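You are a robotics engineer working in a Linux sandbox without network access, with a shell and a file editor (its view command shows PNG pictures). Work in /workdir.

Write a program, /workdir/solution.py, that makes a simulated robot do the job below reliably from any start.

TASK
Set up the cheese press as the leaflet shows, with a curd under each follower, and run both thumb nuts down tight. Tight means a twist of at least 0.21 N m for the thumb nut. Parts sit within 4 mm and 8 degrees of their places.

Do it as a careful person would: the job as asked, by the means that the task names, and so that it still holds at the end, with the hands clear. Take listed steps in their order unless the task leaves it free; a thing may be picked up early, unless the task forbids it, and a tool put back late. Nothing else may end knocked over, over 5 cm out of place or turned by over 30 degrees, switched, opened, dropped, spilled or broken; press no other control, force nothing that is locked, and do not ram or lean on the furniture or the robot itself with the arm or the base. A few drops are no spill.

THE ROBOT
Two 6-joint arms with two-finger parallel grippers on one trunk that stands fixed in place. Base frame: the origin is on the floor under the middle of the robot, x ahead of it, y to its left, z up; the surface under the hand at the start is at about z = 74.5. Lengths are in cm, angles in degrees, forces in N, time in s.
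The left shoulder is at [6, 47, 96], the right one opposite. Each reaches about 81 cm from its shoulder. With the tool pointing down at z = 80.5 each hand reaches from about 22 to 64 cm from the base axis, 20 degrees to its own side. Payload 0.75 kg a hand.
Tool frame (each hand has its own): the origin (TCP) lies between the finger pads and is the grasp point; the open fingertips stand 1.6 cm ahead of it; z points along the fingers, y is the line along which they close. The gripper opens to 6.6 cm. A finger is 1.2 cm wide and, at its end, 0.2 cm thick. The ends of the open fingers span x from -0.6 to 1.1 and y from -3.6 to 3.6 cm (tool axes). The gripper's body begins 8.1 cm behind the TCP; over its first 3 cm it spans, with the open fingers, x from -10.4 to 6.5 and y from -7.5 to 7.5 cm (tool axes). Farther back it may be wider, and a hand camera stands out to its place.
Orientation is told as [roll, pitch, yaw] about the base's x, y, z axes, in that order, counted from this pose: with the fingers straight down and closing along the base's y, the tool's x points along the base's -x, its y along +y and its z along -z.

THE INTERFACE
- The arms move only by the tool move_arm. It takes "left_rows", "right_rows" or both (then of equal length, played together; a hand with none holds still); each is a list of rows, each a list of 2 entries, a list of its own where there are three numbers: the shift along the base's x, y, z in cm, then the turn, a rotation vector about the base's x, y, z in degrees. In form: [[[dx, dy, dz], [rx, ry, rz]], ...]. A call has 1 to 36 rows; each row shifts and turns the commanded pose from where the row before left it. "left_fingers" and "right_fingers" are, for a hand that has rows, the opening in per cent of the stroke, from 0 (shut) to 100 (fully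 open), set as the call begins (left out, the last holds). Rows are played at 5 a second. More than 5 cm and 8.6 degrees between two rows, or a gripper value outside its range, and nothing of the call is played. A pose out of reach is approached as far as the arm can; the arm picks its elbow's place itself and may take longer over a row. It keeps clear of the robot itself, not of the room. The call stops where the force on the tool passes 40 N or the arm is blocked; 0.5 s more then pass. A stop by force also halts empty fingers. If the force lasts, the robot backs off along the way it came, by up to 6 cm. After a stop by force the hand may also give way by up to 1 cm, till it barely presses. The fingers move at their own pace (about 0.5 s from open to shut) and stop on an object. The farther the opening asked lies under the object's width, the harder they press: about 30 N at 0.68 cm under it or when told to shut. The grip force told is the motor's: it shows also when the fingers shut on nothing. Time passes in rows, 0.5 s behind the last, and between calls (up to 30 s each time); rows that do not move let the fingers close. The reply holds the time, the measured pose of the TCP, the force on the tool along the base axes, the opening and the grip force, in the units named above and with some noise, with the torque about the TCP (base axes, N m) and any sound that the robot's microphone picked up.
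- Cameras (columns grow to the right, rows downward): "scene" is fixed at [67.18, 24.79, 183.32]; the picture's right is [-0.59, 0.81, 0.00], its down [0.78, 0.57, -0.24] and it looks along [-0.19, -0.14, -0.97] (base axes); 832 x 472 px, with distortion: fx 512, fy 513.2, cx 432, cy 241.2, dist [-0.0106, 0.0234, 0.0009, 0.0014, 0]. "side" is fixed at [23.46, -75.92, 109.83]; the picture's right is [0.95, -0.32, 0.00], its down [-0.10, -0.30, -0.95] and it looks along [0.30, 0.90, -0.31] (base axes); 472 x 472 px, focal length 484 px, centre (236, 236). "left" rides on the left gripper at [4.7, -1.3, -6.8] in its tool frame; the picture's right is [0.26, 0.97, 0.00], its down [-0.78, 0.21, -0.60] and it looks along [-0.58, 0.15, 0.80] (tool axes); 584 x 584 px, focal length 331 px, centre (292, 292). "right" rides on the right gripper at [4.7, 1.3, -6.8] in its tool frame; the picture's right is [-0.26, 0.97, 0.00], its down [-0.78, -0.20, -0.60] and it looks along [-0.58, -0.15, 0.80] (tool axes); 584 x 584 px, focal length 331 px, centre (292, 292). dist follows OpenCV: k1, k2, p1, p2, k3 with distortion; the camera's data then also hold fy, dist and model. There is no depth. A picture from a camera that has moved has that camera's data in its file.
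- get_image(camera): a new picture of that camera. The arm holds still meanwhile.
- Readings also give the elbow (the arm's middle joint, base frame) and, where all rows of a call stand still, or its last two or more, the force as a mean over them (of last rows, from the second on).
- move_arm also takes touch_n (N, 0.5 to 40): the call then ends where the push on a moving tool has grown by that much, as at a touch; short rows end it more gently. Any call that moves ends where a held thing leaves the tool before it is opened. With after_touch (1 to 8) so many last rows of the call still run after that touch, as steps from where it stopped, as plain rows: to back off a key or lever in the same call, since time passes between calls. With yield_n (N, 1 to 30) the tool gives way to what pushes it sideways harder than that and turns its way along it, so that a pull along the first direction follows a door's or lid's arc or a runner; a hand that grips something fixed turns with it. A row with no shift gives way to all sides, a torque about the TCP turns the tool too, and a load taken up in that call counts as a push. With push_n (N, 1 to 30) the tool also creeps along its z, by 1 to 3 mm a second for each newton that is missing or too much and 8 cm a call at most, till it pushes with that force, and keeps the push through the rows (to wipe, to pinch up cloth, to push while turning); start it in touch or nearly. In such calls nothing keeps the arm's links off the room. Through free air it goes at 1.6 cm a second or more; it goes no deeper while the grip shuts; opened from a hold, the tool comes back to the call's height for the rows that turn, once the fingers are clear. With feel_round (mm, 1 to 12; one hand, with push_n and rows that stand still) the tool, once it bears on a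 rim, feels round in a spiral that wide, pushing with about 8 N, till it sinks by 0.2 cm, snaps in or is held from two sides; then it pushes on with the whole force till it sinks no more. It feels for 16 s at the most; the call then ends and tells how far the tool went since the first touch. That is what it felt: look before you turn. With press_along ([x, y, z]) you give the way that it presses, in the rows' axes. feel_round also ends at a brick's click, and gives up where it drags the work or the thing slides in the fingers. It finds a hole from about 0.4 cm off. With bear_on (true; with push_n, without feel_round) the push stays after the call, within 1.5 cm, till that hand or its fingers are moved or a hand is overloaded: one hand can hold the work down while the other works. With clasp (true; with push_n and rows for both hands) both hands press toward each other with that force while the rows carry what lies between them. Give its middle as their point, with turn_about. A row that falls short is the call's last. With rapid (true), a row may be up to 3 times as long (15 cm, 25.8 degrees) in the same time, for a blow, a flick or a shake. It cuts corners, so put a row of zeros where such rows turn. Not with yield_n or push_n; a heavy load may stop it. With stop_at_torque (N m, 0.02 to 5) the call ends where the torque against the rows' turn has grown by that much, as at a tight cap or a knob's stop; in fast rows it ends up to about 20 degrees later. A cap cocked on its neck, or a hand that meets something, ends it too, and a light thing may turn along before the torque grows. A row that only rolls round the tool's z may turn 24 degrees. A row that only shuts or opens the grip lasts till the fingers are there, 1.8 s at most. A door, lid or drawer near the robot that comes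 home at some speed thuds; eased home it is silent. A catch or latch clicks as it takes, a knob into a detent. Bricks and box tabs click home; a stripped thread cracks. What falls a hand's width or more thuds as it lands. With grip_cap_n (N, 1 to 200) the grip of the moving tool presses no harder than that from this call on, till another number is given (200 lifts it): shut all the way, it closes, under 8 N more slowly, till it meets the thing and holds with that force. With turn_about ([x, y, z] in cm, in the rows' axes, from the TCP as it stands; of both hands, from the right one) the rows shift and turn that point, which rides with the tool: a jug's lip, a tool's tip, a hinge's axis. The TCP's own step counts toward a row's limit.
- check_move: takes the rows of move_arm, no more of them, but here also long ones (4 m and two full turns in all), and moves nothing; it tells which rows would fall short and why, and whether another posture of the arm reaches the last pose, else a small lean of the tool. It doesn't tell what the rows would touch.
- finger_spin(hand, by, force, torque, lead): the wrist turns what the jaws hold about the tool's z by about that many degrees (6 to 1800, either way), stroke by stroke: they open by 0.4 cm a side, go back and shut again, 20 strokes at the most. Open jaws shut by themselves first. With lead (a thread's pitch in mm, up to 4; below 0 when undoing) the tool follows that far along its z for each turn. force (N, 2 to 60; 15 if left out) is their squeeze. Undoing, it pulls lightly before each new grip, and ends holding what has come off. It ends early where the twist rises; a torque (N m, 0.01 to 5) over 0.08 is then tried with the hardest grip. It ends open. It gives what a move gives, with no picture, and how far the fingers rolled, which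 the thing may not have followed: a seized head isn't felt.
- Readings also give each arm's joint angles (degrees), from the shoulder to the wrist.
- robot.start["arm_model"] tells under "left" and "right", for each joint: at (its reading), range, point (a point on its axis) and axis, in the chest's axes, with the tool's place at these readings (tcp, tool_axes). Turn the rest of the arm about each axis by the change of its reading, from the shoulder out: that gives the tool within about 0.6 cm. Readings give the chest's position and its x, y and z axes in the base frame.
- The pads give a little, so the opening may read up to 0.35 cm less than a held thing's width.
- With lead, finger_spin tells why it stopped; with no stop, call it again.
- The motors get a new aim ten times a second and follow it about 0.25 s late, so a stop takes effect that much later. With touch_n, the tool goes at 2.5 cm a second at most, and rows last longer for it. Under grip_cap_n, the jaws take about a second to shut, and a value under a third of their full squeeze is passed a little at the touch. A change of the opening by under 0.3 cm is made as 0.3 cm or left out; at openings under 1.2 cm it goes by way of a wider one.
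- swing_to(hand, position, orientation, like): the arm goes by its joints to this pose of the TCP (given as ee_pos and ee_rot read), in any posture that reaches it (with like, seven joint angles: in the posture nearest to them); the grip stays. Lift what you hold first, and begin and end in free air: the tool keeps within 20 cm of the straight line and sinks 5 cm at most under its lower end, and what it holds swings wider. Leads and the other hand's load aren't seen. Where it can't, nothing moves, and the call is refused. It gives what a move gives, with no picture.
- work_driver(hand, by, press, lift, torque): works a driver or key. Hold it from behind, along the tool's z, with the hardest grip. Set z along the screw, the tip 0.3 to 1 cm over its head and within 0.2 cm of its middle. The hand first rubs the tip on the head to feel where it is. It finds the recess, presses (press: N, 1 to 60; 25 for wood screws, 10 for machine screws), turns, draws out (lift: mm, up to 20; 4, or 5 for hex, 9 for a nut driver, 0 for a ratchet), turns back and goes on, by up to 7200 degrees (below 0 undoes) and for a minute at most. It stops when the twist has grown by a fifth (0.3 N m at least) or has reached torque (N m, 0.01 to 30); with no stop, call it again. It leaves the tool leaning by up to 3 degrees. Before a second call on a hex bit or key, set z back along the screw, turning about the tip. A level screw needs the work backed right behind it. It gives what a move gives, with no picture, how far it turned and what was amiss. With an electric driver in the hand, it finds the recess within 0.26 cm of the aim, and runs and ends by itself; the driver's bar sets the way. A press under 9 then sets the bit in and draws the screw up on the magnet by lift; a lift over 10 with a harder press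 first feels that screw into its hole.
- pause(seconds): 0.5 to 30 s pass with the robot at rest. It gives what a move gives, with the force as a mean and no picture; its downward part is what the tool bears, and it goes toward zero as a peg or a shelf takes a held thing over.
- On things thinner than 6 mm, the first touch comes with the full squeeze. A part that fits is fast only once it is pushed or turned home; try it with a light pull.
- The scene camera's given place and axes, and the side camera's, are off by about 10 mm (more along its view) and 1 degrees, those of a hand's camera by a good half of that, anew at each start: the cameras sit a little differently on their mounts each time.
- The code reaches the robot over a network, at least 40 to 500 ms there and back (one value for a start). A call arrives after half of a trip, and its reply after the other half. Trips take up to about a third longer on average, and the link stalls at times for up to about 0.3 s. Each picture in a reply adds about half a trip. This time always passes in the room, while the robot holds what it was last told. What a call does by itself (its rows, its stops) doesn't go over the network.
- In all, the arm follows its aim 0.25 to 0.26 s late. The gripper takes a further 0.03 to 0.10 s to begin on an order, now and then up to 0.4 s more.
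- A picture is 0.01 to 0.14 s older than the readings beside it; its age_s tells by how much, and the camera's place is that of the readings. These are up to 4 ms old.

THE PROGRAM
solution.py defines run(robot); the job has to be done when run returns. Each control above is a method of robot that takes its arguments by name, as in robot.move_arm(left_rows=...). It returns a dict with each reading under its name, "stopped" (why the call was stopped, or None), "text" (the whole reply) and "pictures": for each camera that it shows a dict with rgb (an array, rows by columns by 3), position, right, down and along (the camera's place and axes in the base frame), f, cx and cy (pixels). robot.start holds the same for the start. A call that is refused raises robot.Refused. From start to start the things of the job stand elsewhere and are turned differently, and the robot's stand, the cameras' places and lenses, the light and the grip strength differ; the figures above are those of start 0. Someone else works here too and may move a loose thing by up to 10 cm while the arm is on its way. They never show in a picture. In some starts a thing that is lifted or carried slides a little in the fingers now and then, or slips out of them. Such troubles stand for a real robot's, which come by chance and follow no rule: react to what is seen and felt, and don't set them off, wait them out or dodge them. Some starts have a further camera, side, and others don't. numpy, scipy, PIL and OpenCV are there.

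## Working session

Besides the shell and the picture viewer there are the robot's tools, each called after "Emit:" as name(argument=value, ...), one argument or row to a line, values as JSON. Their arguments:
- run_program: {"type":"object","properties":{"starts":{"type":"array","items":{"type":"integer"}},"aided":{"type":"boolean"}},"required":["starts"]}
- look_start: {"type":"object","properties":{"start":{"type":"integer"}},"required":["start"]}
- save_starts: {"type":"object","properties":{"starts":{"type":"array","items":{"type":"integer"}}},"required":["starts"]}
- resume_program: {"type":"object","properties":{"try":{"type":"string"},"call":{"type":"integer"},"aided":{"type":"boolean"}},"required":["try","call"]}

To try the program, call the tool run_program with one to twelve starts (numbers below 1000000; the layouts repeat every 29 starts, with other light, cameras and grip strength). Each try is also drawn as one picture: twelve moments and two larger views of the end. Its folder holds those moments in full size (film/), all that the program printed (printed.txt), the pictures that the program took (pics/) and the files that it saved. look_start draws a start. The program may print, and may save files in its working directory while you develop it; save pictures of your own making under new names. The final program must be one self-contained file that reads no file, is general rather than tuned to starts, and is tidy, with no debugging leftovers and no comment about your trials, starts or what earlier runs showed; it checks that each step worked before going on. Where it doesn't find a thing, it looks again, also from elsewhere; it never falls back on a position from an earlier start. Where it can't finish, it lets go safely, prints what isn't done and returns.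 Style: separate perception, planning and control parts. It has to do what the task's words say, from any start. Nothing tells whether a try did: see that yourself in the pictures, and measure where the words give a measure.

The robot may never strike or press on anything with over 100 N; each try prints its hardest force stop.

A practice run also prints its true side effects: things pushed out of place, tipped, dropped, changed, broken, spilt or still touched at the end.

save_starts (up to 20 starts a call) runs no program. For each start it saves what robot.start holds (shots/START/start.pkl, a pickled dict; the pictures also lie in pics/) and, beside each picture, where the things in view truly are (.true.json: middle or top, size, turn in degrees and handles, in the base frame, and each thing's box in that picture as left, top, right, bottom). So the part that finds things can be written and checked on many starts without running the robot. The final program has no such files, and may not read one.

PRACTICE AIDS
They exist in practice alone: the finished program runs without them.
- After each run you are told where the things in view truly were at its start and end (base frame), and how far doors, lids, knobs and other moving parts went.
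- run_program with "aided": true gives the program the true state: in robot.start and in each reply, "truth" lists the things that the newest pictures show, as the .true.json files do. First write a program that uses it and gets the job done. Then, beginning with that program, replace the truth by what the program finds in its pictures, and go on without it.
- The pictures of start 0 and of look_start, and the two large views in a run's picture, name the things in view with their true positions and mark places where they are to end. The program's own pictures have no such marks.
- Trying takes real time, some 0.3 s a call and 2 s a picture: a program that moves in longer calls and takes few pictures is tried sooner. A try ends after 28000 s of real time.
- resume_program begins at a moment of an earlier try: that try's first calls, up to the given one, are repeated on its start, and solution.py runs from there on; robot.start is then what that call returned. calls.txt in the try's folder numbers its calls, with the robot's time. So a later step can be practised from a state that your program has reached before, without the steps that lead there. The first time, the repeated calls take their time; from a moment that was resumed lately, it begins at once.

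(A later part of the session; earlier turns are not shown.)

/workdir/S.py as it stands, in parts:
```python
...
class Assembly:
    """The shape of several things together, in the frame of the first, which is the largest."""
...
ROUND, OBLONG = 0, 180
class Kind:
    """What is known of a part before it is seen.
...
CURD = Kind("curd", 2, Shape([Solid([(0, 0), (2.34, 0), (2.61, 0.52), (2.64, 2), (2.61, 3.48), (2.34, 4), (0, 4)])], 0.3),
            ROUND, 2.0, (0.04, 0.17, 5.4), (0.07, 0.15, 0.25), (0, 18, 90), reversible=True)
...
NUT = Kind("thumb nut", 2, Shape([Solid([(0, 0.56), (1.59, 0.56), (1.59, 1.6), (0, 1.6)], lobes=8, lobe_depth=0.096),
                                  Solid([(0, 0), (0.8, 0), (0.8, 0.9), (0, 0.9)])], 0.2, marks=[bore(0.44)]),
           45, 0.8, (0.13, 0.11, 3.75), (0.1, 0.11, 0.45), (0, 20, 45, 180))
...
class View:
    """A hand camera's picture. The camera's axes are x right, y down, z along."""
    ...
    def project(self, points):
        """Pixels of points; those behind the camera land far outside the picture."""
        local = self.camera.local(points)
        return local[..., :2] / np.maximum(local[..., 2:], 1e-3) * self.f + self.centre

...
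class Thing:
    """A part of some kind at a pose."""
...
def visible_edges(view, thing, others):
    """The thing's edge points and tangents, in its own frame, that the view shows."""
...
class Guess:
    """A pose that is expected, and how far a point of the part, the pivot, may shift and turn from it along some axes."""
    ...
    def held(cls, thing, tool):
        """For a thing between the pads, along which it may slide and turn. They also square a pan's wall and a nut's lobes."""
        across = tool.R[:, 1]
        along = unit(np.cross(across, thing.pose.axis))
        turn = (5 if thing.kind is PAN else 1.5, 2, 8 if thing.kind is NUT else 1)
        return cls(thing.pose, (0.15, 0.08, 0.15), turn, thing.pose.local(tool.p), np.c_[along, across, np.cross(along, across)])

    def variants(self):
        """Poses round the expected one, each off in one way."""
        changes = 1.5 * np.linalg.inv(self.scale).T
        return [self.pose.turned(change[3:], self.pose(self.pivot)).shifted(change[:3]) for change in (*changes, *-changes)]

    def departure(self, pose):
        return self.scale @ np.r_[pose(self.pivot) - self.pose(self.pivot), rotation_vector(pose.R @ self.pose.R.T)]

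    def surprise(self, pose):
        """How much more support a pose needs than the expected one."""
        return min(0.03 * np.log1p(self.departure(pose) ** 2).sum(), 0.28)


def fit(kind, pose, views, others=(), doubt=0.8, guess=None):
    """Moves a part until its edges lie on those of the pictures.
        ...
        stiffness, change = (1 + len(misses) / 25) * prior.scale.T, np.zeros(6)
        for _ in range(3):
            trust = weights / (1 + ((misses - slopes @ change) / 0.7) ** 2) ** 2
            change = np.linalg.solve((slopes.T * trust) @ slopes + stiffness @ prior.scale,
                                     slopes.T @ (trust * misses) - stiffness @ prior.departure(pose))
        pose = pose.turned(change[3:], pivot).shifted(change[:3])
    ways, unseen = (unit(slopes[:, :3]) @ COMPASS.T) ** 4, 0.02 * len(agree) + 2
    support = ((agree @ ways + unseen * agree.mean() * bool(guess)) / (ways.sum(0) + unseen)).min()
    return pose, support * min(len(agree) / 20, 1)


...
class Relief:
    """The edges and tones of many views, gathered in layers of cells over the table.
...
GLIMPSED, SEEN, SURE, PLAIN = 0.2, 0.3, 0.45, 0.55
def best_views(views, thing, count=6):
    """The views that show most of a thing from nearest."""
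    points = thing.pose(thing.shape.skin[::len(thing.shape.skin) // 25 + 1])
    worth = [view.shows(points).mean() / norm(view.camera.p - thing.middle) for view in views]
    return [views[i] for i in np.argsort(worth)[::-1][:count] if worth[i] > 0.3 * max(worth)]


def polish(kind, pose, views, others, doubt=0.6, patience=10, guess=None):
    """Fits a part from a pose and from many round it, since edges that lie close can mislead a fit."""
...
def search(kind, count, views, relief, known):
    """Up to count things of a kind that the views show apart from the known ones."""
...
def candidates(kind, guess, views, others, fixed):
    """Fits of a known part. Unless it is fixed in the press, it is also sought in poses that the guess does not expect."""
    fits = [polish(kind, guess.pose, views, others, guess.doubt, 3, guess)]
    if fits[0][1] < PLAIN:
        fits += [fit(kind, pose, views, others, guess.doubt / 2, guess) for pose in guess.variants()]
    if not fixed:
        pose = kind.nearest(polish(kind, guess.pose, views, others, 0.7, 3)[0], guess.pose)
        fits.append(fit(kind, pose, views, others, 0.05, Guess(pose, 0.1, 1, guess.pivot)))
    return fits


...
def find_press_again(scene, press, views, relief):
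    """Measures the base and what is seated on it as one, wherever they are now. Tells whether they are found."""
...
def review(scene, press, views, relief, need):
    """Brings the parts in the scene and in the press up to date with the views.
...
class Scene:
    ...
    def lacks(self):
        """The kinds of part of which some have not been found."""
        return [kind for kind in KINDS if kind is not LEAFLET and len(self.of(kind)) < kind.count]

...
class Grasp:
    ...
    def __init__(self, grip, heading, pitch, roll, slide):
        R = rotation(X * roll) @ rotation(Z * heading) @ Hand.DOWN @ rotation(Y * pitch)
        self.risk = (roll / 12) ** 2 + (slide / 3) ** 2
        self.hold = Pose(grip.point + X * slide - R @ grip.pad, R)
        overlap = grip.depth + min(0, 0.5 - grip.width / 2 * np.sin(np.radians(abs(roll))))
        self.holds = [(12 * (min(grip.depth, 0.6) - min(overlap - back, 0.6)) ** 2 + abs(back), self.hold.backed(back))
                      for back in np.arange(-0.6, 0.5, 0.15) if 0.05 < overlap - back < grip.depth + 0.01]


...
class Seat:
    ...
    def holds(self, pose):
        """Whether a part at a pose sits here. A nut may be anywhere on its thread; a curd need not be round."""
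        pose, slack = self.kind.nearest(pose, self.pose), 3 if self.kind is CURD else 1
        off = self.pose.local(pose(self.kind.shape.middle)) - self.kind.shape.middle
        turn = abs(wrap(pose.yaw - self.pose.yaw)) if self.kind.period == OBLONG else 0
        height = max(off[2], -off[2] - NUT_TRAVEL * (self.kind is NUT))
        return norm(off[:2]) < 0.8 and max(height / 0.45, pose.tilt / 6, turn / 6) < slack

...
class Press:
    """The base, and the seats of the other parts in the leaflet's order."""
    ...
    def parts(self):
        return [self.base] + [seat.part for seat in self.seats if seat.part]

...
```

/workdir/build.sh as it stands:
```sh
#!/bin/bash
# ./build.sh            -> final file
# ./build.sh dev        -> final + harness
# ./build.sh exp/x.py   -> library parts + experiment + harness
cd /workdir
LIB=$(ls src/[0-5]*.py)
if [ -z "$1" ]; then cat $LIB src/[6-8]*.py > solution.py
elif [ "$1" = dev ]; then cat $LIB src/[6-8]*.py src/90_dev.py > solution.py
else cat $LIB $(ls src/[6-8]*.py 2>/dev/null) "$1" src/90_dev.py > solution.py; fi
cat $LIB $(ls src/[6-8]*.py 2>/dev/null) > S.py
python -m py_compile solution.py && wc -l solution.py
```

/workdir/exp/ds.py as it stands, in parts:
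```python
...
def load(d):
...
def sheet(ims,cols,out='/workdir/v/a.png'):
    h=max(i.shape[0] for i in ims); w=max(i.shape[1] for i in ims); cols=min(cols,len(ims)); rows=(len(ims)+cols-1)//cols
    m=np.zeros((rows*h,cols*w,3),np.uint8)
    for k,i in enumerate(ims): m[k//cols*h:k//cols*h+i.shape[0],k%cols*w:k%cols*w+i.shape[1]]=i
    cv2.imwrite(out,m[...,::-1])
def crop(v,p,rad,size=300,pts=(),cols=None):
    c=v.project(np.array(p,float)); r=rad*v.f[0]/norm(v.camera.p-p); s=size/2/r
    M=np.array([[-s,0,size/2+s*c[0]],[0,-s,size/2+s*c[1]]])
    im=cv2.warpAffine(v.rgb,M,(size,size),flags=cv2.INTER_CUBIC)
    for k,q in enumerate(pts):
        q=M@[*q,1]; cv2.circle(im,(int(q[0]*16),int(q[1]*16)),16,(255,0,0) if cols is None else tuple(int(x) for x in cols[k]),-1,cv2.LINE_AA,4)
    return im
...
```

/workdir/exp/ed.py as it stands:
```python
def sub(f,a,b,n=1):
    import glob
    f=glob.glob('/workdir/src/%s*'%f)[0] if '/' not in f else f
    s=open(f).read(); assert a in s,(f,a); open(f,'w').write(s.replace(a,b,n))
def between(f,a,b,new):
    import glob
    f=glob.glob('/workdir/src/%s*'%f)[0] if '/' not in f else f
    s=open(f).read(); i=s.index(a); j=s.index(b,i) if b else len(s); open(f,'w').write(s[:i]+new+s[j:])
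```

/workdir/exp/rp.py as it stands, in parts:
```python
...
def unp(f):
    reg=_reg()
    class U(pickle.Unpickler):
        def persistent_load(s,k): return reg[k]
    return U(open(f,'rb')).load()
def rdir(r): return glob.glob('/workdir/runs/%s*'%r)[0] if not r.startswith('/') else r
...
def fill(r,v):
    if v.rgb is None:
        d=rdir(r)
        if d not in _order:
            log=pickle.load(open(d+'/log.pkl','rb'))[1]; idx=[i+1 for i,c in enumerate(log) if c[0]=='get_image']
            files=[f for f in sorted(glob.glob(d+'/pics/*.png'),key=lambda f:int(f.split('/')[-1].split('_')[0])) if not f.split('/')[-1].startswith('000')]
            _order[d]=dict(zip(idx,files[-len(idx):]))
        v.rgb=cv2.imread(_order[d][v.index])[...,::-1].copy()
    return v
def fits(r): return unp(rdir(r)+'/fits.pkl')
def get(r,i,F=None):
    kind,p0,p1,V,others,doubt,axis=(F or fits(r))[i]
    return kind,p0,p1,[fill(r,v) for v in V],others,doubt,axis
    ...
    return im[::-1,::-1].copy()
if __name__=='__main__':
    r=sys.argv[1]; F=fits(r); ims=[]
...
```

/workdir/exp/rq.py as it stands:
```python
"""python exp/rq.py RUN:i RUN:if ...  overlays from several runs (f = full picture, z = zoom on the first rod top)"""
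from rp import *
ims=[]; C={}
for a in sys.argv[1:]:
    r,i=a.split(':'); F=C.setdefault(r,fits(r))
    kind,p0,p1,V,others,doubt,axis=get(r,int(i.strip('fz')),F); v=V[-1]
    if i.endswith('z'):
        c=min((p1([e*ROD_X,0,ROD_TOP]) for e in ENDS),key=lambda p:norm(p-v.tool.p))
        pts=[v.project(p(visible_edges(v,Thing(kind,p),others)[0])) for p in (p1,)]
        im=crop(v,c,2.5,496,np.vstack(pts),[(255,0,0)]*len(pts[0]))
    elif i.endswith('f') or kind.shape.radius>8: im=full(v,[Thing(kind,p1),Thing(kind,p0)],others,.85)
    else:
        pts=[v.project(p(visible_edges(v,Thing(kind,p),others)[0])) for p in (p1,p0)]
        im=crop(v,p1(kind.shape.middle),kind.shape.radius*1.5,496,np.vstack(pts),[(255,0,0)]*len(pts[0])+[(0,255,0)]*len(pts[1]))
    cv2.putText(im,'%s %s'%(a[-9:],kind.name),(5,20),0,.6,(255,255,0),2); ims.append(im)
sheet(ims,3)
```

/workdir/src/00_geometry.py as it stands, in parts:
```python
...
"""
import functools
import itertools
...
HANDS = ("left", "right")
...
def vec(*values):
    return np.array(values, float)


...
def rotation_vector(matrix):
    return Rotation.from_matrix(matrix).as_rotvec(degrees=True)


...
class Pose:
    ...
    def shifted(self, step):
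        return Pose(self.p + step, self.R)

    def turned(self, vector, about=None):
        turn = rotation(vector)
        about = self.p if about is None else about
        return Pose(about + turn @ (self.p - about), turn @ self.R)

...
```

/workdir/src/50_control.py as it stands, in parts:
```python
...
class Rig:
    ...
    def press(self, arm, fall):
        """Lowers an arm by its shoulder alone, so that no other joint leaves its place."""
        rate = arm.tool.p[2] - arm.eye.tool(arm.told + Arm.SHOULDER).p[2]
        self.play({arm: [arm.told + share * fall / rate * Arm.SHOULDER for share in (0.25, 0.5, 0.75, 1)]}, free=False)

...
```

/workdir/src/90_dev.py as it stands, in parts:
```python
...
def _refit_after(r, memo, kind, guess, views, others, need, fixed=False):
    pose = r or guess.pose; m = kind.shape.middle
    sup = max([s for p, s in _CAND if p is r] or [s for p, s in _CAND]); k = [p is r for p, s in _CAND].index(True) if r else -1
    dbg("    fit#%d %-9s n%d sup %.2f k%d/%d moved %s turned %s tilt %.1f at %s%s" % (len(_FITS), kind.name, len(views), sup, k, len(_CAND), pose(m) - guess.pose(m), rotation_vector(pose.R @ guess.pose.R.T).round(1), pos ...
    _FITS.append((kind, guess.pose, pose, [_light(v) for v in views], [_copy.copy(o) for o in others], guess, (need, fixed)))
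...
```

```bash
cd /workdir; export OMP_NUM_THREADS=1; python exp/rq.py 028_start11:149 028_start12:136 028_start13:179 028_start13:14 028_start13:43 028_start14:110; grep -E "fit#(1[0-9]|4[0-9]) " runs/028_start13/dev.txt | cut -c1-150
```

```text
    fit#10 base      n1 sup 0.46 moved [-0.02 -0.    0.  ] turned [-0.   0.  -0.2] tilt 0.2 at [29.89 -0.14 83.14]
    fit#11 whey pan  n1 sup 0.45 moved [-0.04 -0.    0.  ] turned [-0.4 -0.1  0.3] tilt 0.3 at [29.76 -0.12 79.13]
    fit#12 base      n2 sup 0.40 moved [-0. -0.  0.] turned [0. 0. 0.] tilt 0.2 at [29.88 -0.14 83.14]
    fit#13 whey pan  n1 sup 0.57 moved [-0.04  0.14 -0.06] turned [-0.1 -0.2  0.7] tilt 0.2 at [29.83 -0.29 81.48]
    fit#14 base      n1 sup 0.45 moved [ 0.02  0.   -0.  ] turned [-0.  -0.  -0.1] tilt 0.2 at [29.91 -0.13 83.14]
    fit#15 whey pan  n1 sup 0.60 moved [-0.    0.02 -0.02] turned [-0.1 -0.   0.1] tilt 0.2 at [29.85 -0.08 79.3 ]
    fit#16 base      n2 sup 0.36 moved [-0.    0.    0.03] turned [-0. -0.  0.] tilt 0.2 at [29.91 -0.13 83.17]
    fit#17 whey pan  n1 sup 0.55 moved [0.   0.   0.02] turned [-0.  -0.2  0.1] tilt 0.9 at [29.97 -0.24 81.8 ]
    fit#18 base      n1 sup 0.43 moved [-0.02 -0.    0.  ] turned [-0.  0. -0.] tilt 0.2 at [29.89 -0.14 83.17]
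    fit#19 whey pan  n1 sup 0.58 moved [ 0.   -0.   -0.02] turned [0. 0. 0.] tilt 0.1 at [29.96 -0.17 79.4 ]
    fit#40 whey pan  n2 sup 0.74 moved [-0.  0. -0.] turned [0. 0. 0.] tilt 0.0 at [48.25  1.73 75.18]
    fit#41 whey pan  n1 sup 0.49 moved [-0.05 -0.01 -0.04] turned [-0.1  0.2  0.3] tilt 0.8 at [48.01  1.91 76.73]
    fit#42 whey pan  n1 sup 0.74 moved [0.04 0.03 0.35] turned [ 0.8 -4.9  1. ] tilt 4.7 at [29.88 -0.47 81.8 ]
    fit#43 base      n1 sup 0.43 moved [ 0.03  0.   -0.  ] turned [-0.  -0.  -0.1] tilt 0.2 at [29.9  -0.12 83.17]
    fit#44 whey pan  n1 sup 0.79 moved [ 0.01 -0.    0.  ] turned [-0.  -0.1  0. ] tilt 0.2 at [29.82 -0.25 79.37]
    fit#45 base      n2 sup 0.28 moved [-0.   -0.    0.02] turned [-0.  0.  0.] tilt 0.2 at [29.9  -0.12 83.2 ]
    fit#46 base      n1 sup 0.63 moved [-0.02 -0.03 -0.06] turned [ 0. -0.  0.] tilt 0.2 at [29.88 -0.15 83.14]
    fit#47 whey pan  n1 sup 0.81 moved [-0.11 -0.02 -0.04] turned [ 0.1 -0.2  0. ] tilt 0.3 at [29.8  -0.16 77.66]
    fit#48 mold      n1 sup 0.78 moved [-0.01  0.01 -0.02] turned [-0. -0. -0.] tilt 0.1 at [55.46 41.43 78.42]
    fit#49 mold      n2 sup 0.75 moved [-0.   -0.    0.01] turned [ 0.  0. -0.] tilt 0.1 at [55.45 41.43 78.42]
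```

View /workdir/v/a.png

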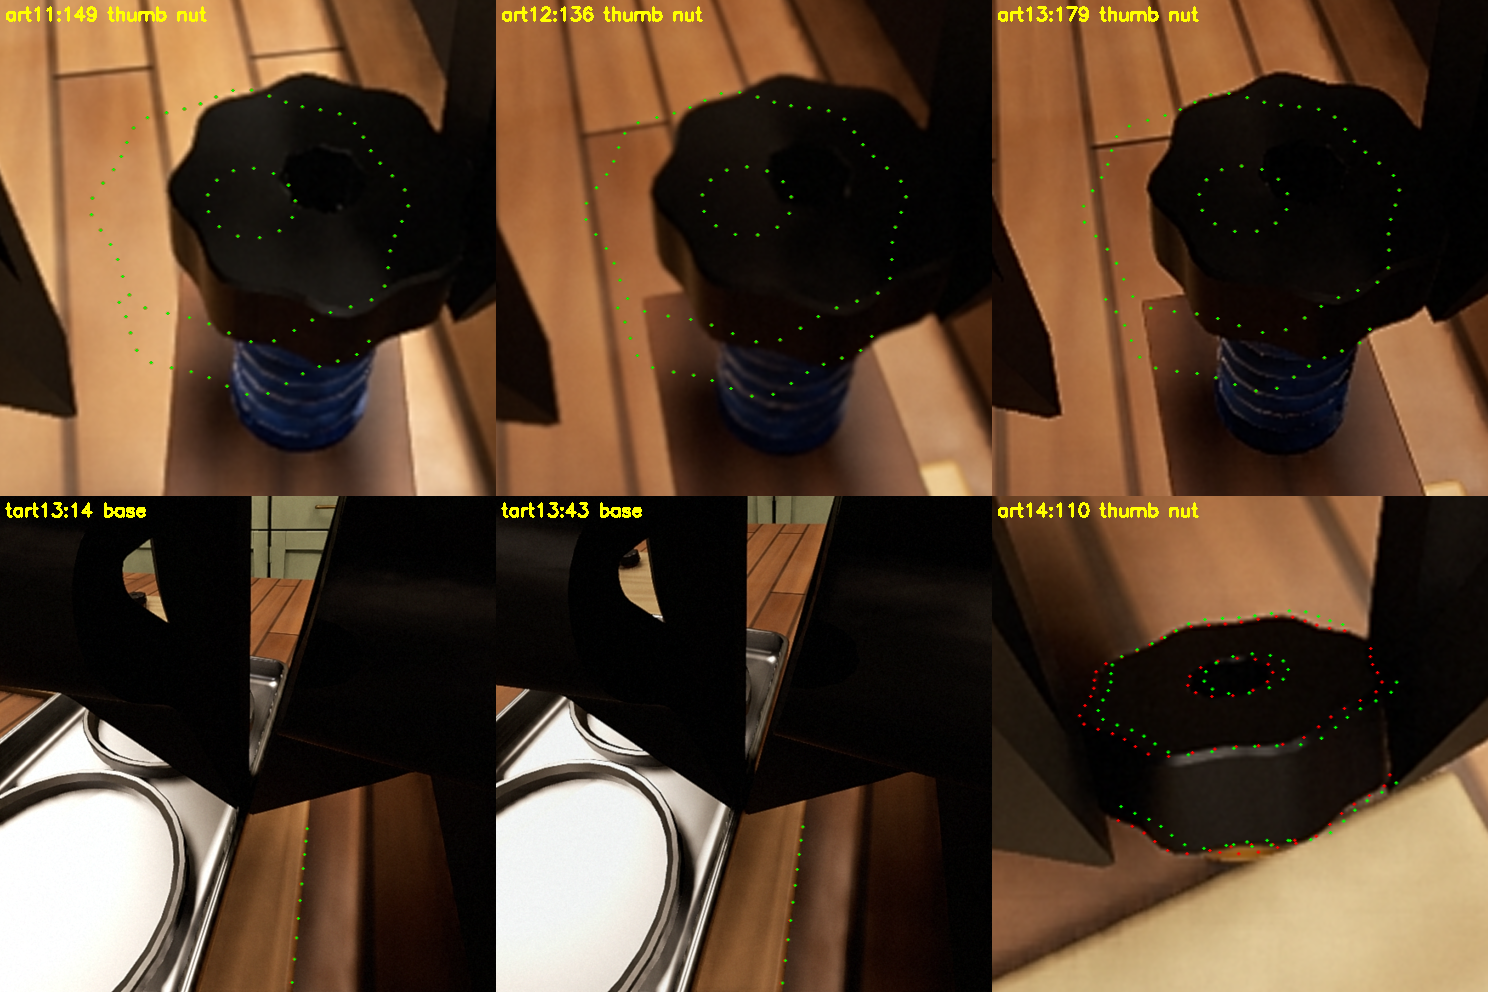

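```bash
cd /workdir; export OMP_NUM_THREADS=1; cat > exp/a2.py <<'E'
from rp import *
for a in '028_start11:149 028_start12:136 028_start13:179 028_start10:151 028_start6:138 028_start8:151'.split():
    r,i=a.split(':'); kind,p0,p1,V,others,g,_=get(r,int(i)); T=V[0].tool
    g=Guess(p0,(0.4,0.45,0.15),(1,1,12),NUT.shape.middle,T.R)
    print(a)
    R=[]
    for x in np.arange(-.6,.61,.3):
        row=[]
        for y in np.arange(-1.2,1.21,.3):
            p,s=fit(NUT,p0.shifted(T.R@vec(x,y,0)),V,others,0.45,g); R.append((s,p)); row.append(s)
        print('  x %.1f'%x,np.array(row))
    s,p=max(R,key=lambda e:e[0]); print('  best',s,(p.p-p0.p)@T.R,rotation_vector(p.R@p0.R.T),'surprise',g.surprise(p))
E
python exp/a2.py
```

```text
028_start11:149
  x -0.6 [0.17 0.18 0.18 0.08 0.05 0.05 0.05 0.05 0.05]
  x -0.3 [0.17 0.17 0.18 0.18 0.05 0.05 0.05 0.05 0.05]
  x 0.0 [0.1  0.18 0.17 0.05 0.05 0.05 0.05 0.05 0.05]
  x 0.3 [0.08 0.18 0.04 0.05 0.05 0.05 0.04 0.05 0.05]
  x 0.6 [0.09 0.09 0.05 0.05 0.05 0.05 0.05 0.05 0.05]
  best 0.17878217568170574 [-0.01 -0.51 -0.01] [ 0.04 -0.07  0.  ] surprise 0.02518298684271842
028_start12:136
  x -0.6 [0.12 0.08 0.09 0.09 0.12 0.12 0.12 0.12 0.12]
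  x -0.3 [0.12 0.08 0.09 0.1  0.12 0.12 0.12 0.12 0.12]
  x 0.0 [0.12 0.1  0.1  0.12 0.12 0.12 0.12 0.12 0.12]
  x 0.3 [0.1  0.09 0.12 0.12 0.12 0.12 0.12 0.12 0.12]
  x 0.6 [0.12 0.09 0.12 0.12 0.12 0.12 0.12 0.12 0.12]
  best 0.12398333787978617 [ 0.06  0.05 -0.  ] [-0.03 -0.01 -0.55] surprise 0.0010711427317361296
028_start13:179
  x -0.6 [0.1  0.1  0.11 0.13 0.13 0.13 0.13 0.14 0.13]
  x -0.3 [0.13 0.1  0.1  0.13 0.13 0.13 0.12 0.13 0.13]
  x 0.0 [0.13 0.13 0.11 0.11 0.13 0.13 0.13 0.13 0.13]
  x 0.3 [0.13 0.13 0.13 0.14 0.14 0.13 0.13 0.13 0.13]
  x 0.6 [0.12 0.13 0.13 0.14 0.13 0.13 0.13 0.13 0.13]
  best 0.13781238472272841 [-0.    0.01 -0.01] [-0.02 -0.14 -3.37] surprise 0.002570450236783484
028_start10:151
  x -0.6 [0.41 0.41 0.41 0.41 0.41 0.41 0.41 0.13 0.41]
  x -0.3 [0.41 0.41 0.41 0.41 0.41 0.41 0.13 0.13 0.13]
  x 0.0 [0.13 0.13 0.13 0.13 0.13 0.13 0.13 0.13 0.13]
  x 0.3 [0.13 0.13 0.13 0.13 0.13 0.13 0.13 0.13 0.13]
  x 0.6 [0.14 0.1  0.13 0.13 0.13 0.13 0.13 0.13 0.13]
  best 0.4095755728748219 [-0.44 -0.19  0.03] [ 0.31 -0.23  4.29] surprise 0.03535163653671485
028_start6:138
  x -0.6 [0.53 0.53 0.53 0.53 0.15 0.15 0.13 0.53 0.53]
  x -0.3 [0.53 0.53 0.53 0.53 0.15 0.15 0.15 0.53 0.53]
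  x 0.0 [0.53 0.53 0.53 0.53 0.15 0.15 0.13 0.15 0.53]
  x 0.3 [0.53 0.53 0.53 0.15 0.14 0.08 0.1  0.16 0.16]
  x 0.6 [0.53 0.53 0.53 0.15 0.17 0.1  0.1  0.17 0.14]
  best 0.5292088206092685 [-0.18 -0.52  0.03] [-0.03 -0.15 -2.28] surprise 0.0338649321895876
028_start8:151
  x -0.6 [0.39 0.39 0.39 0.39 0.08 0.08 0.08 0.08 0.08]
  x -0.3 [0.39 0.39 0.39 0.39 0.08 0.08 0.08 0.08 0.08]
  x 0.0 [0.39 0.39 0.39 0.39 0.08 0.08 0.08 0.08 0.08]
  x 0.3 [0.39 0.39 0.39 0.39 0.08 0.08 0.08 0.08 0.08]
  x 0.6 [0.39 0.39 0.39 0.39 0.08 0.08 0.08 0.08 0.08]
  best 0.39428477939708184 [-0.07 -0.61 -0.01] [-0.03 -0.   -0.74] surprise 0.03259767505409582
```

```bash
cd /workdir; export OMP_NUM_THREADS=1; cat > exp/a2.py <<'E'
from rp import *
ims=[]
for a in '028_start11:149 028_start12:136 028_start13:179'.split():
    r,i=a.split(':'); kind,p0,p1,V,others,g,_=get(r,int(i)); T=V[0].tool; v=V[0]
    for doubt in (0.45,0.2):
        R=[]
        for x in np.arange(-.6,.31,.3):
            for y in np.arange(-1.2,-.2,.3):
              for t in (-15,0,15):
                st=p0.shifted(T.R@vec(x,y,0)).turned(Z*t)
                g=Guess(p0,(0.4,0.45,0.15),(1,1,12),NUT.shape.middle,T.R)
                p,s=fit(NUT,st,V,others,doubt,g); R.append((s,p))
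        R.sort(key=lambda e:-e[0]); s,p=R[0]; print(a,doubt,'best %.2f'%s,(p.p-p0.p)@T.R,rotation_vector(p.R@p0.R.T),np.array([e[0] for e in R[:12]]))
        pts=v.project(p(visible_edges(v,Thing(kind,p),others)[0]))
        ims.append(crop(v,p(kind.shape.middle),kind.shape.radius*1.5,496,pts))
sheet(ims[::2]+ims[1::2],3)
E
python exp/a2.py
```

```text
028_start11:149 0.45 best 0.18 [-0.01 -0.51 -0.01] [ 0.04 -0.06 -0.01] [0.18 0.18 0.18 0.18 0.18 0.18 0.18 0.18 0.18 0.18 0.18 0.18]
028_start11:149 0.2 best 0.47 [-0.08 -0.79  0.01] [-0.01  0.19  1.6 ] [0.47 0.47 0.47 0.47 0.47 0.47 0.18 0.18 0.18 0.18 0.18 0.18]
028_start12:136 0.45 best 0.12 [ 0.05  0.05 -0.  ] [-0.03 -0.01 -0.63] [0.12 0.12 0.12 0.12 0.12 0.12 0.12 0.12 0.12 0.12 0.12 0.12]
028_start12:136 0.2 best 0.33 [-0.12 -0.68  0.  ] [-0.01  0.2   1.96] [0.33 0.33 0.33 0.33 0.33 0.33 0.12 0.12 0.1  0.1  0.1  0.1 ]
028_start13:179 0.45 best 0.14 [-0.    0.01 -0.01] [-0.02 -0.14 -3.37] [0.14 0.13 0.13 0.13 0.13 0.13 0.13 0.13 0.13 0.13 0.13 0.13]
028_start13:179 0.2 best 0.36 [-0.18 -0.69  0.01] [ 0.01  0.06 -0.63] [0.36 0.36 0.36 0.36 0.36 0.36 0.36 0.36 0.36 0.36 0.36 0.36]
```

View /workdir/v/a.png

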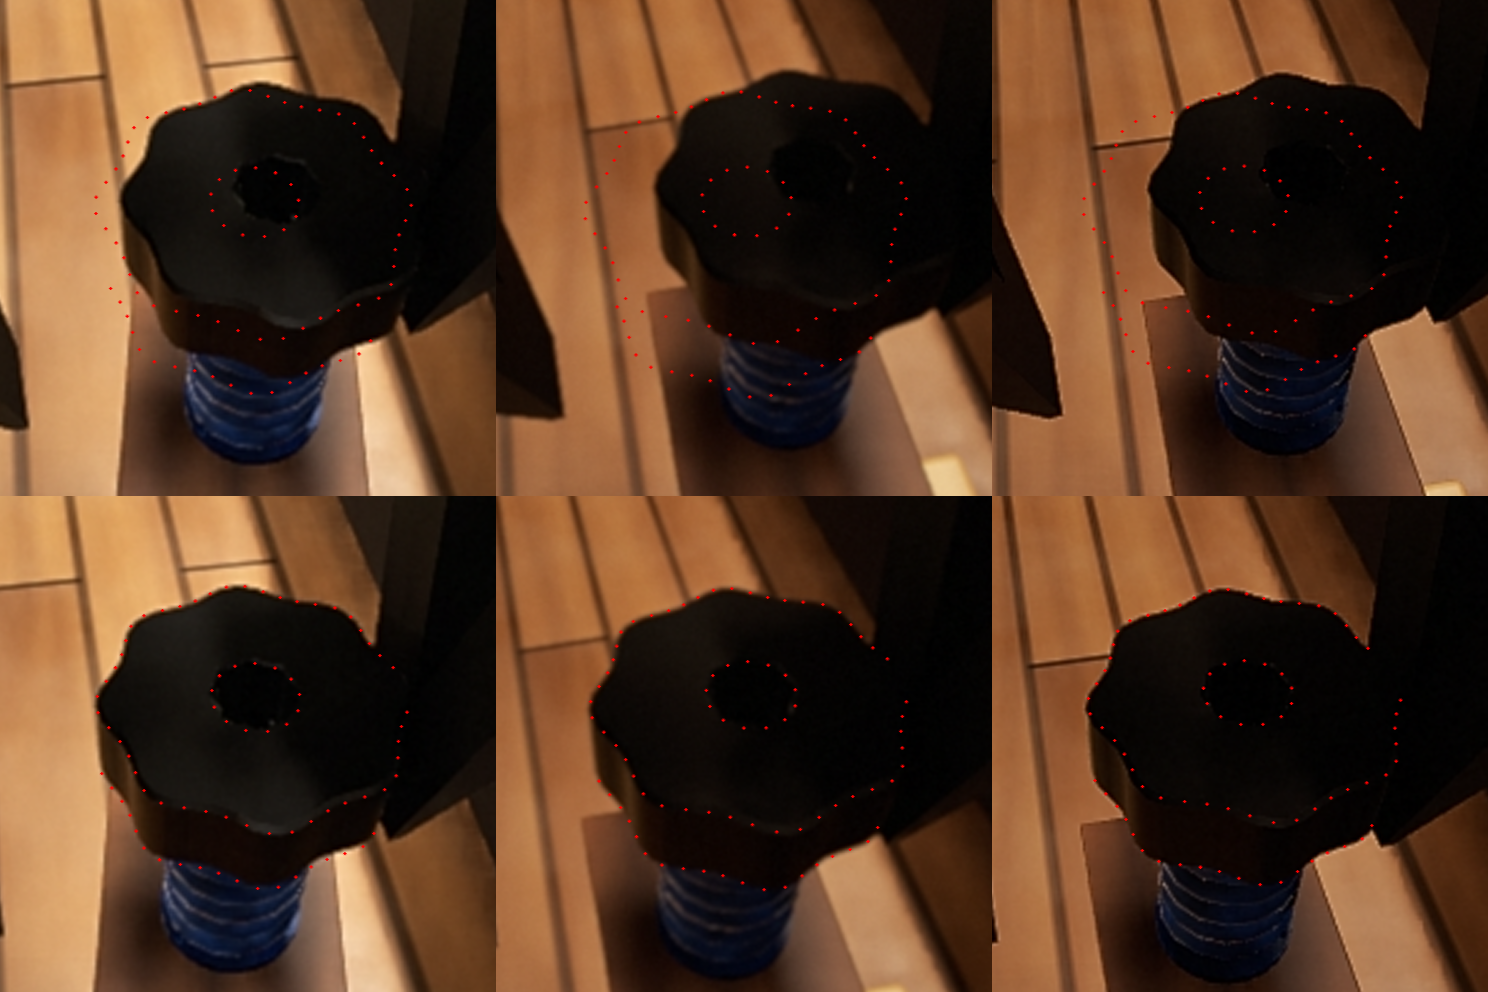

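```bash
cd /workdir; export OMP_NUM_THREADS=1; PYTHONPATH=exp python - <<'E'
from ed import *
between('25','    def variants(self):','    def departure','''    def variants(self):
        """Guesses round this one, each off in one way."""
        changes = 1.5 * np.linalg.inv(self.scale).T
        for change in (*changes, *-changes):
            variant = copy.copy(self)
            variant.pose = self.pose.turned(change[3:], self.pose(self.pivot)).shifted(change[:3])
            yield variant

''')
sub('00','import functools','import copy\nimport functools')
sub('30','''    if fits[0][1] < PLAIN:
        fits += [fit(kind, pose, views, others, guess.doubt / 2, guess) for pose in guess.variants()]
''','''    for variant in guess.variants() if fits[0][1] < PLAIN else ():
        pose = fit(kind, variant.pose, views, others, guess.doubt / 2, variant)[0]
        fits.append(fit(kind, pose, views, others, 0.05, guess))
''')
E
./build.sh dev; cat > exp/a3.py <<'E'
from rp import *
for a in '028_start11:149n 028_start12:136n 028_start13:179n 028_start10:151n 028_start6:138n 028_start8:151n 028_start9:173h 028_start9:26h 028_start9:25h 028_start14:110h 028_start13:9h 028_start13:11h 028_start13:8h 028_start8:176 028_start8:174 028_start8:173h'.split():
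    r,i=a.split(':'); kind,p0,p1,V,others,g,_=get(r,int(i.strip('nh'))); T=V[0].tool
    if 'n' in i: g=Guess(p0,(0.4,0.45,0.15),(1,1,12),NUT.shape.middle,T.R)
    if 'h' in i: g=Guess.held(Thing(kind,p0),T)
    t=time.time(); c=candidates(kind,g,V,others,'n' in i); k=np.argmax([s-g.surprise(p) for p,s in c]); p,s=c[k]; m=kind.shape.middle
    print(a,kind.name,'k',k,'%.2f'%s,'surp %.2f'%g.surprise(p),p(m)-p1(m),rotation_vector(p.R@p1.R.T).round(0),np.array([x[1] for x in c]),'%.1fs'%(time.time()-t))
E
python exp/a3.py
```

```text
2345 solution.py
028_start11:149n thumb nut k 8 0.47 surp 0.04 [-0.77 -0.15  0.01] [-0.  0.  2.] [0.05 0.14 0.07 0.05 0.04 0.05 0.04 0.04 0.47 0.05 0.05 0.05 0.04] 0.5s
028_start12:136n thumb nut k 8 0.33 surp 0.04 [-0.68 -0.14  0.  ] [-0.  0.  2.] [0.12 0.07 0.04 0.12 0.12 0.12 0.13 0.04 0.33 0.12 0.12 0.12 0.08] 0.5s
028_start13:179n thumb nut k 8 0.36 surp 0.04 [-0.68 -0.23  0.  ] [ 0.  0. -1.] [0.14 0.09 0.06 0.13 0.13 0.12 0.08 0.06 0.36 0.11 0.13 0.13 0.14] 0.5s
028_start10:151n thumb nut k 9 0.41 surp 0.04 [-0.48  0.08 -0.01] [ 0. -0.  4.] [0.13 0.11 0.1  0.13 0.13 0.13 0.07 0.41 0.06 0.41 0.13 0.13 0.12] 0.6s
028_start6:138n thumb nut k 8 0.53 surp 0.03 [-0.53 -0.19 -0.01] [-0. -0. -2.] [0.16 0.23 0.11 0.17 0.15 0.15 0.11 0.06 0.53 0.14 0.16 0.15 0.09] 0.5s
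028_start8:151n thumb nut k 8 0.39 surp 0.03 [-0.61 -0.12  0.01] [-0. -0. -1.] [0.09 0.06 0.05 0.08 0.08 0.08 0.09 0.05 0.39 0.08 0.08 0.08 0.08] 0.5s
028_start9:173h thumb nut k 2 0.18 surp 0.01 [-0.04 -0.03 -0.01] [0. 0. 1.] [0.16 0.1  0.18 0.14 0.17 0.15 0.18 0.16 0.14 0.16 0.15 0.15 0.15 0.39] 0.8s
028_start9:26h whey pan k 10 0.31 surp 0.03 [-0.18 -0.04  0.42] [0. 5. 0.] [0.2  0.21 0.19 0.18 0.18 0.14 0.14 0.15 0.12 0.18 0.31 0.18 0.2  0.29] 0.6s
028_start9:25h whey pan k 0 0.27 surp 0.01 [ 0.02  0.02 -0.09] [ 1.  0. -0.] [0.27 0.25 0.22 0.23 0.21 0.26 0.25 0.27 0.24 0.2  0.17 0.16 0.26 0.37] 0.8s
028_start14:110h thumb nut k 13 0.23 surp 0.10 [0. 0. 0.] [0. 0. 0.] [0.13 0.13 0.14 0.11 0.12 0.13 0.13 0.13 0.12 0.13 0.11 0.13 0.12 0.23] 0.6s
028_start13:9h whey pan k 0 0.44 surp 0.01 [-0.02 -0.05  0.01] [ 0.  1. -0.] [0.44 0.33 0.34 0.25 0.3  0.25 0.45 0.34 0.32 0.43 0.36 0.34 0.34 0.5 ] 0.7s
028_start13:11h whey pan k 7 0.53 surp 0.03 [-0.02  0.17 -0.2 ] [1. 2. 0.] [0.44 0.45 0.31 0.35 0.28 0.24 0.45 0.53 0.48 0.34 0.36 0.43 0.28 0.48] 0.6s
028_start13:8h whey pan k 0 0.43 surp 0.01 [-0. -0. -0.] [ 0. -0. -0.] [0.43 0.36 0.34 0.35 0.29 0.27 0.39 0.41 0.44 0.34 0.37 0.43 0.35 0.63] 0.7s
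028_start8:176 base k 8 0.18 surp 0.00 [ 0.01  0.   -0.  ] [-0. -0. -0.] [0.18 0.18 0.18 0.18 0.18 0.18 0.18 0.18 0.18 0.18 0.18 0.18 0.18 0.21] 2.2s
028_start8:174 base k 3 0.21 surp 0.00 [-0. -0.  0.] [ 0.  0. -0.] [0.2  0.21 0.21 0.21 0.2  0.2  0.21 0.21 0.15 0.2  0.2  0.2  0.2  0.24] 1.2s
028_start8:173h thumb nut k 4 0.26 surp 0.01 [-0.02  0.01 -0.05] [0. 0. 1.] [0.22 0.07 0.25 0.21 0.26 0.21 0.23 0.23 0.23 0.22 0.21 0.21 0.23 0.3 ] 0.5s
```

```bash
cd /workdir; export OMP_NUM_THREADS=1; cat > exp/a4.py <<'E'
from rp import *
import re
for d in sorted(glob.glob('/workdir/runs/028_*')):
    F=fits(d); first=False
    for l in open(d+'/dev.txt'):
        if 'width' in l: first=True
        m=re.search(r'fit#(\d+) whey pan',l)
        if m and first:
            i=int(m.group(1)); kind,p0,p1,V,others,g,_=get(d,i,F); T=V[0].tool
            g=Guess.held(Thing(kind,p0),T); c=candidates(kind,g,V,others,False)
            c+= [polish(kind,p,V,others,0.3,6) for p,s in c[:1]+c[-1:]]
            k=np.argmax([s-g.surprise(p) for p,s in c]); j=np.argmax([s for p,s in c])
            sig=np.r_[.15,.08,.15,5,2,1]
            print(d[-7:],i,'roll %.0f'%np.degrees(np.arcsin(T.R[2,1])),'chosen %.2f'%c[k][1],g.departure(c[k][0])*sig,'| best %.2f'%c[j][1],g.departure(c[j][0])*sig)
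        if 'fit#' in l: first=False
E
python exp/a4.py
```

```text
start10 8 roll 2 chosen 0.64 [-0.05  0.02 -0.05  2.56 -0.02  0.23] | best 0.64 [-0.05  0.02 -0.05  2.56 -0.02  0.23]
start11 8 roll -0 chosen 0.62 [-0.03  0.    0.02 -0.5   0.43  0.05] | best 0.69 [-0.14 -0.11  0.75  5.69  0.12 -0.07]
start12 8 roll 5 chosen 0.65 [ 0.16 -0.03  0.05  2.96 -0.21 -0.22] | best 0.65 [ 0.16 -0.03  0.05  2.96 -0.21 -0.22]
start13 8 roll -5 chosen 0.43 [-0.01 -0.04 -0.01  0.45 -0.29  0.39] | best 0.63 [ 0.27  0.11 -0.53  5.47 -0.43  3.53]
start13 41 roll 5 chosen 0.52 [ 0.05 -0.02  0.03  2.16 -0.16  0.08] | best 0.52 [ 0.05 -0.02  0.03  2.16 -0.16  0.08]
start14 8 roll -0 chosen 0.63 [-0.11 -0.01 -0.07 -0.4  -0.43  0.71] | best 0.65 [-0.    0.06 -0.67  2.94 -0.05 -0.09]
start15 8 roll 4 chosen 0.52 [ 0.09 -0.22  0.12  2.67 -0.28  0.12] | best 0.54 [ 0.2  -0.3  -0.4   7.4  -1.19  0.18]
_start2 25 roll 0 chosen 0.68 [-0.09 -0.05 -0.03 -0.47 -0.48  0.86] | best 0.68 [-0.09 -0.05 -0.03 -0.47 -0.48  0.86]
_start5 8 roll -6 chosen 0.51 [ 0.08  0.05  0.06 -4.2  -0.55  0.03] | best 0.51 [ 0.08  0.05  0.06 -4.2  -0.55  0.03]
_start6 8 roll -11 chosen 0.44 [-0.07  0.04 -0.    0.17  0.42 -0.37] | best 0.44 [-0.07  0.04 -0.    0.17  0.42 -0.37]
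_start6 12 roll -0 chosen 0.65 [ 0.13 -0.02  0.02 -0.44 -0.33 -0.05] | best 0.65 [ 0.13 -0.02  0.02 -0.44 -0.33 -0.05]
_start7 8 roll 6 chosen 0.61 [ 0.08 -0.04  0.08  3.88 -0.23  0.3 ] | best 0.61 [ 0.08 -0.04  0.08  3.88 -0.23  0.3 ]
_start8 8 roll -5 chosen 0.45 [ 0.11  0.03  0.07 -2.59  0.46  0.33] | best 0.50 [  0.45   0.15  -0.7  -10.74  -3.07  -3.1 ]
_start9 25 roll -4 chosen 0.27 [-0.01  0.01 -0.02  1.28  0.04 -0.28] | best 0.37 [ 0.93  0.16 -0.9  -9.23  3.04 -4.44]
_start9 43 roll 4 chosen 0.72 [ 0.17 -0.02  0.03  3.68  0.08 -0.44] | best 0.72 [ 0.17 -0.02  0.03  3.68  0.08 -0.44]
```

```bash
cd /workdir; export OMP_NUM_THREADS=1; PYTHONPATH=exp python - <<'E'
from ed import *
sub('25','min(len(agree) / 20, 1)','min(len(agree) / 12, 1)')
sub('40','self.risk = (roll / 12) ** 2 + (slide / 3) ** 2','self.risk = abs(roll) / 8 + (roll / 15) ** 2 + (slide / 3) ** 2')
E
./build.sh dev; cat > exp/a5.py <<'E'
from rp import *
def stock_views(d,job,call,n=26):
    log=pickle.load(open(d+'/log.pkl','rb'))[1]; V=[]; w={}
    for i,c in enumerate(log):
        for h in HANDS: w[h]=c[2].get(h+'_width',w.get(h))
        if i>=call and c[0]=='get_image' and len(V)<n:
            h=c[1]['camera']; pic=dict(c[2]['pictures'][h])
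            class D: pass
            o=D(); o.rgb=None; o.index=i+1; pic['rgb']=fill(d,o).rgb
            v=View(pic,job.rig.eyes[HANDS.index(h)],w[h]); v.truth=c[2].get('truth'); V.append(v)
    return V
def convert(job):
    old=job.worker.seats; p=Press(old[0].part)
    for a,b in zip(p.seats,old[1:]): a.part=b.part; a.run=b.run
    return job.worker.scene,p
if __name__=='__main__':
  for a in sys.argv[1:]:
    r,c=a.split(':'); d=rdir(r); job=unp(d+'/ck_%s.pkl'%c); scene,press=convert(job) if hasattr(job.worker,'seats') else (job.worker.scene,job.worker.press)
    V=stock_views(d,job,int(c)); t=time.time(); relief=Relief(V); b=press.base.pose
    T={(x['name'],tuple(np.round(x['centre']))):x for v in V for x in v.truth or [] if 'centre' in x and ('base' in x['name'] or 'nut' in x['name'] or 'spring' in x['name'])}
    whole=Thing(Kind("press",1,Assembly(press.parts()),OBLONG,flat=True),b)
    ok=find_press_again(scene,press,V,relief); whole.pose=press.base.pose
    print(a,'seated',len(press.parts()),'found',ok,press.base.pose.p-b.p,'%.1f'%(press.base.pose.yaw-b.yaw),press.base.middle,'sup %.2f'%fit(whole.kind,whole.pose,best_views(V,whole),[],0.05)[1],'%.0fs'%(time.time()-t))
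    print('   truth',[(k[0][-6:],x['centre'],x['yaw']) for k,x in T.items()])
    if ok: review(scene,press,V,relief,SURE); print('   seated',len(press.parts()),'lacks',[k.name for k in scene.lacks()],'%.0fs'%(time.time()-t))
E
for s in 6 8 10 11 12 13 14; do grep -A1 SETBACK runs/028_start$s/dev.txt | grep checkpoint | awk -v s=$s '{printf "028_start%s:%s ", s, $2}'; done; echo; python exp/a5.py 028_start12:431 028_start8:530 028_start8:718 028_start14:617 028_start6:449 028_start13:128
```

```text
2345 solution.py
028_start6:449 028_start8:530 028_start8:653 028_start8:714 028_start8:718 028_start10:533 028_start11:181 028_start11:485 028_start12:431 028_start12:554 028_start12:676 028_start12:800 028_start13:128 028_start13:472 028_start13:626 028_start14:361 028_start14:617 028_start14:740 028_start14:864 
028_start12:431 seated 13 found True [ 0.2  -3.04 -0.05] 1.3 [29.2  -3.1  83.36] sup 0.39 42s
   truth [('s base', [29.8, -3.1, 83.3], 93.0), ('spring', [29.3, 6.5, 89.4], -81.0), ('spring', [30.2, -12.8, 89.4], -157.0), ('mb nut', [30.3, -12.8, 92.0], -127.0), ('mb nut', [29.2, 6.6, 92.5], 99.0)]
   seated 13 lacks [] 56s
028_start8:530 seated 13 found True [-0.31 -0.18  0.02] -2.1 [28.58  1.9  83.29] sup 0.55 26s
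   truth [('s base', [28.6, 1.8, 83.3], -96.0), ('spring', [27.6, -7.8, 89.4], 81.0), ('spring', [29.7, 11.4, 89.4], 107.0), ('mb nut', [29.7, 11.4, 91.7], -35.0), ('mb nut', [27.6, -7.9, 92.1], -84.0)]
   seated 13 lacks [] 28s
028_start8:718 seated 12 found True [  2.67 -14.29   0.07] -34.1 [ 31.29 -12.38  83.3 ] sup 0.41 57s
   truth [('s base', [30.9, -12.3, 83.6], -130.0), ('spring', [24.3, -19.4, 89.8], 21.0), ('spring', [36.8, -4.6, 89.8], 73.0), ('mb nut', [36.7, -4.5, 92.1], -69.0), ('mb nut', [24.2, -19.3, 92.5], 179.0)]
   seated 12 lacks ['thumb nut'] 73s
028_start14:617 seated 13 found True [ 0.04 -0.11  0.02] 0.3 [32.09  3.24 83.07] sup 0.46 33s
   truth [('s base', [32.3, 3.4, 83.3], 64.0), ('spring', [36.6, 12.1, 89.4], 12.0), ('spring', [28.1, -5.2, 89.4], -109.0), ('mb nut', [28.0, -5.3, 91.7], 36.0), ('mb nut', [36.6, 12.2, 91.7], -145.0)]
   seated 13 lacks [] 35s
028_start6:449 seated 13 found True [-0.1  -0.18  0.08] -2.5 [29.79 -0.04 83.22] sup 0.60 25s
   truth [('s base', [29.7, -0.3, 83.3], -88.0), ('spring', [29.3, 9.3, 89.4], 21.0), ('spring', [30.0, -10.0, 89.4], -65.0), ('mb nut', [29.4, 9.4, 92.4], 64.0), ('mb nut', [30.0, -10.0, 92.1], 44.0)]
   seated 13 lacks [] 25s
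028_start13:128 seated 1 found True [-0.01  0.02 -0.01] 0.1 [29.88 -0.12 83.17] sup 0.68 3s
   truth [('s base', [29.6, -0.2, 83.3], 94.0), ('spring', [56.8, 28.6, 77.0], 128.0), ('spring', [41.4, 26.2, 77.0], 105.0), ('mb nut', [52.3, -32.4, 76.3], -111.0), ('mb nut', [45.5, -36.2, 76.3], -10.0)]
   seated 1 lacks [] 19s
```

```bash
cd /workdir; PYTHONPATH=exp python - <<'E'
from ed import *
sub('40','3 if self.kind is CURD else 1','{CURD: 3, NUT: 1.6}.get(self.kind, 1)')
E
./build.sh dev
```

```text
2345 solution.py
```

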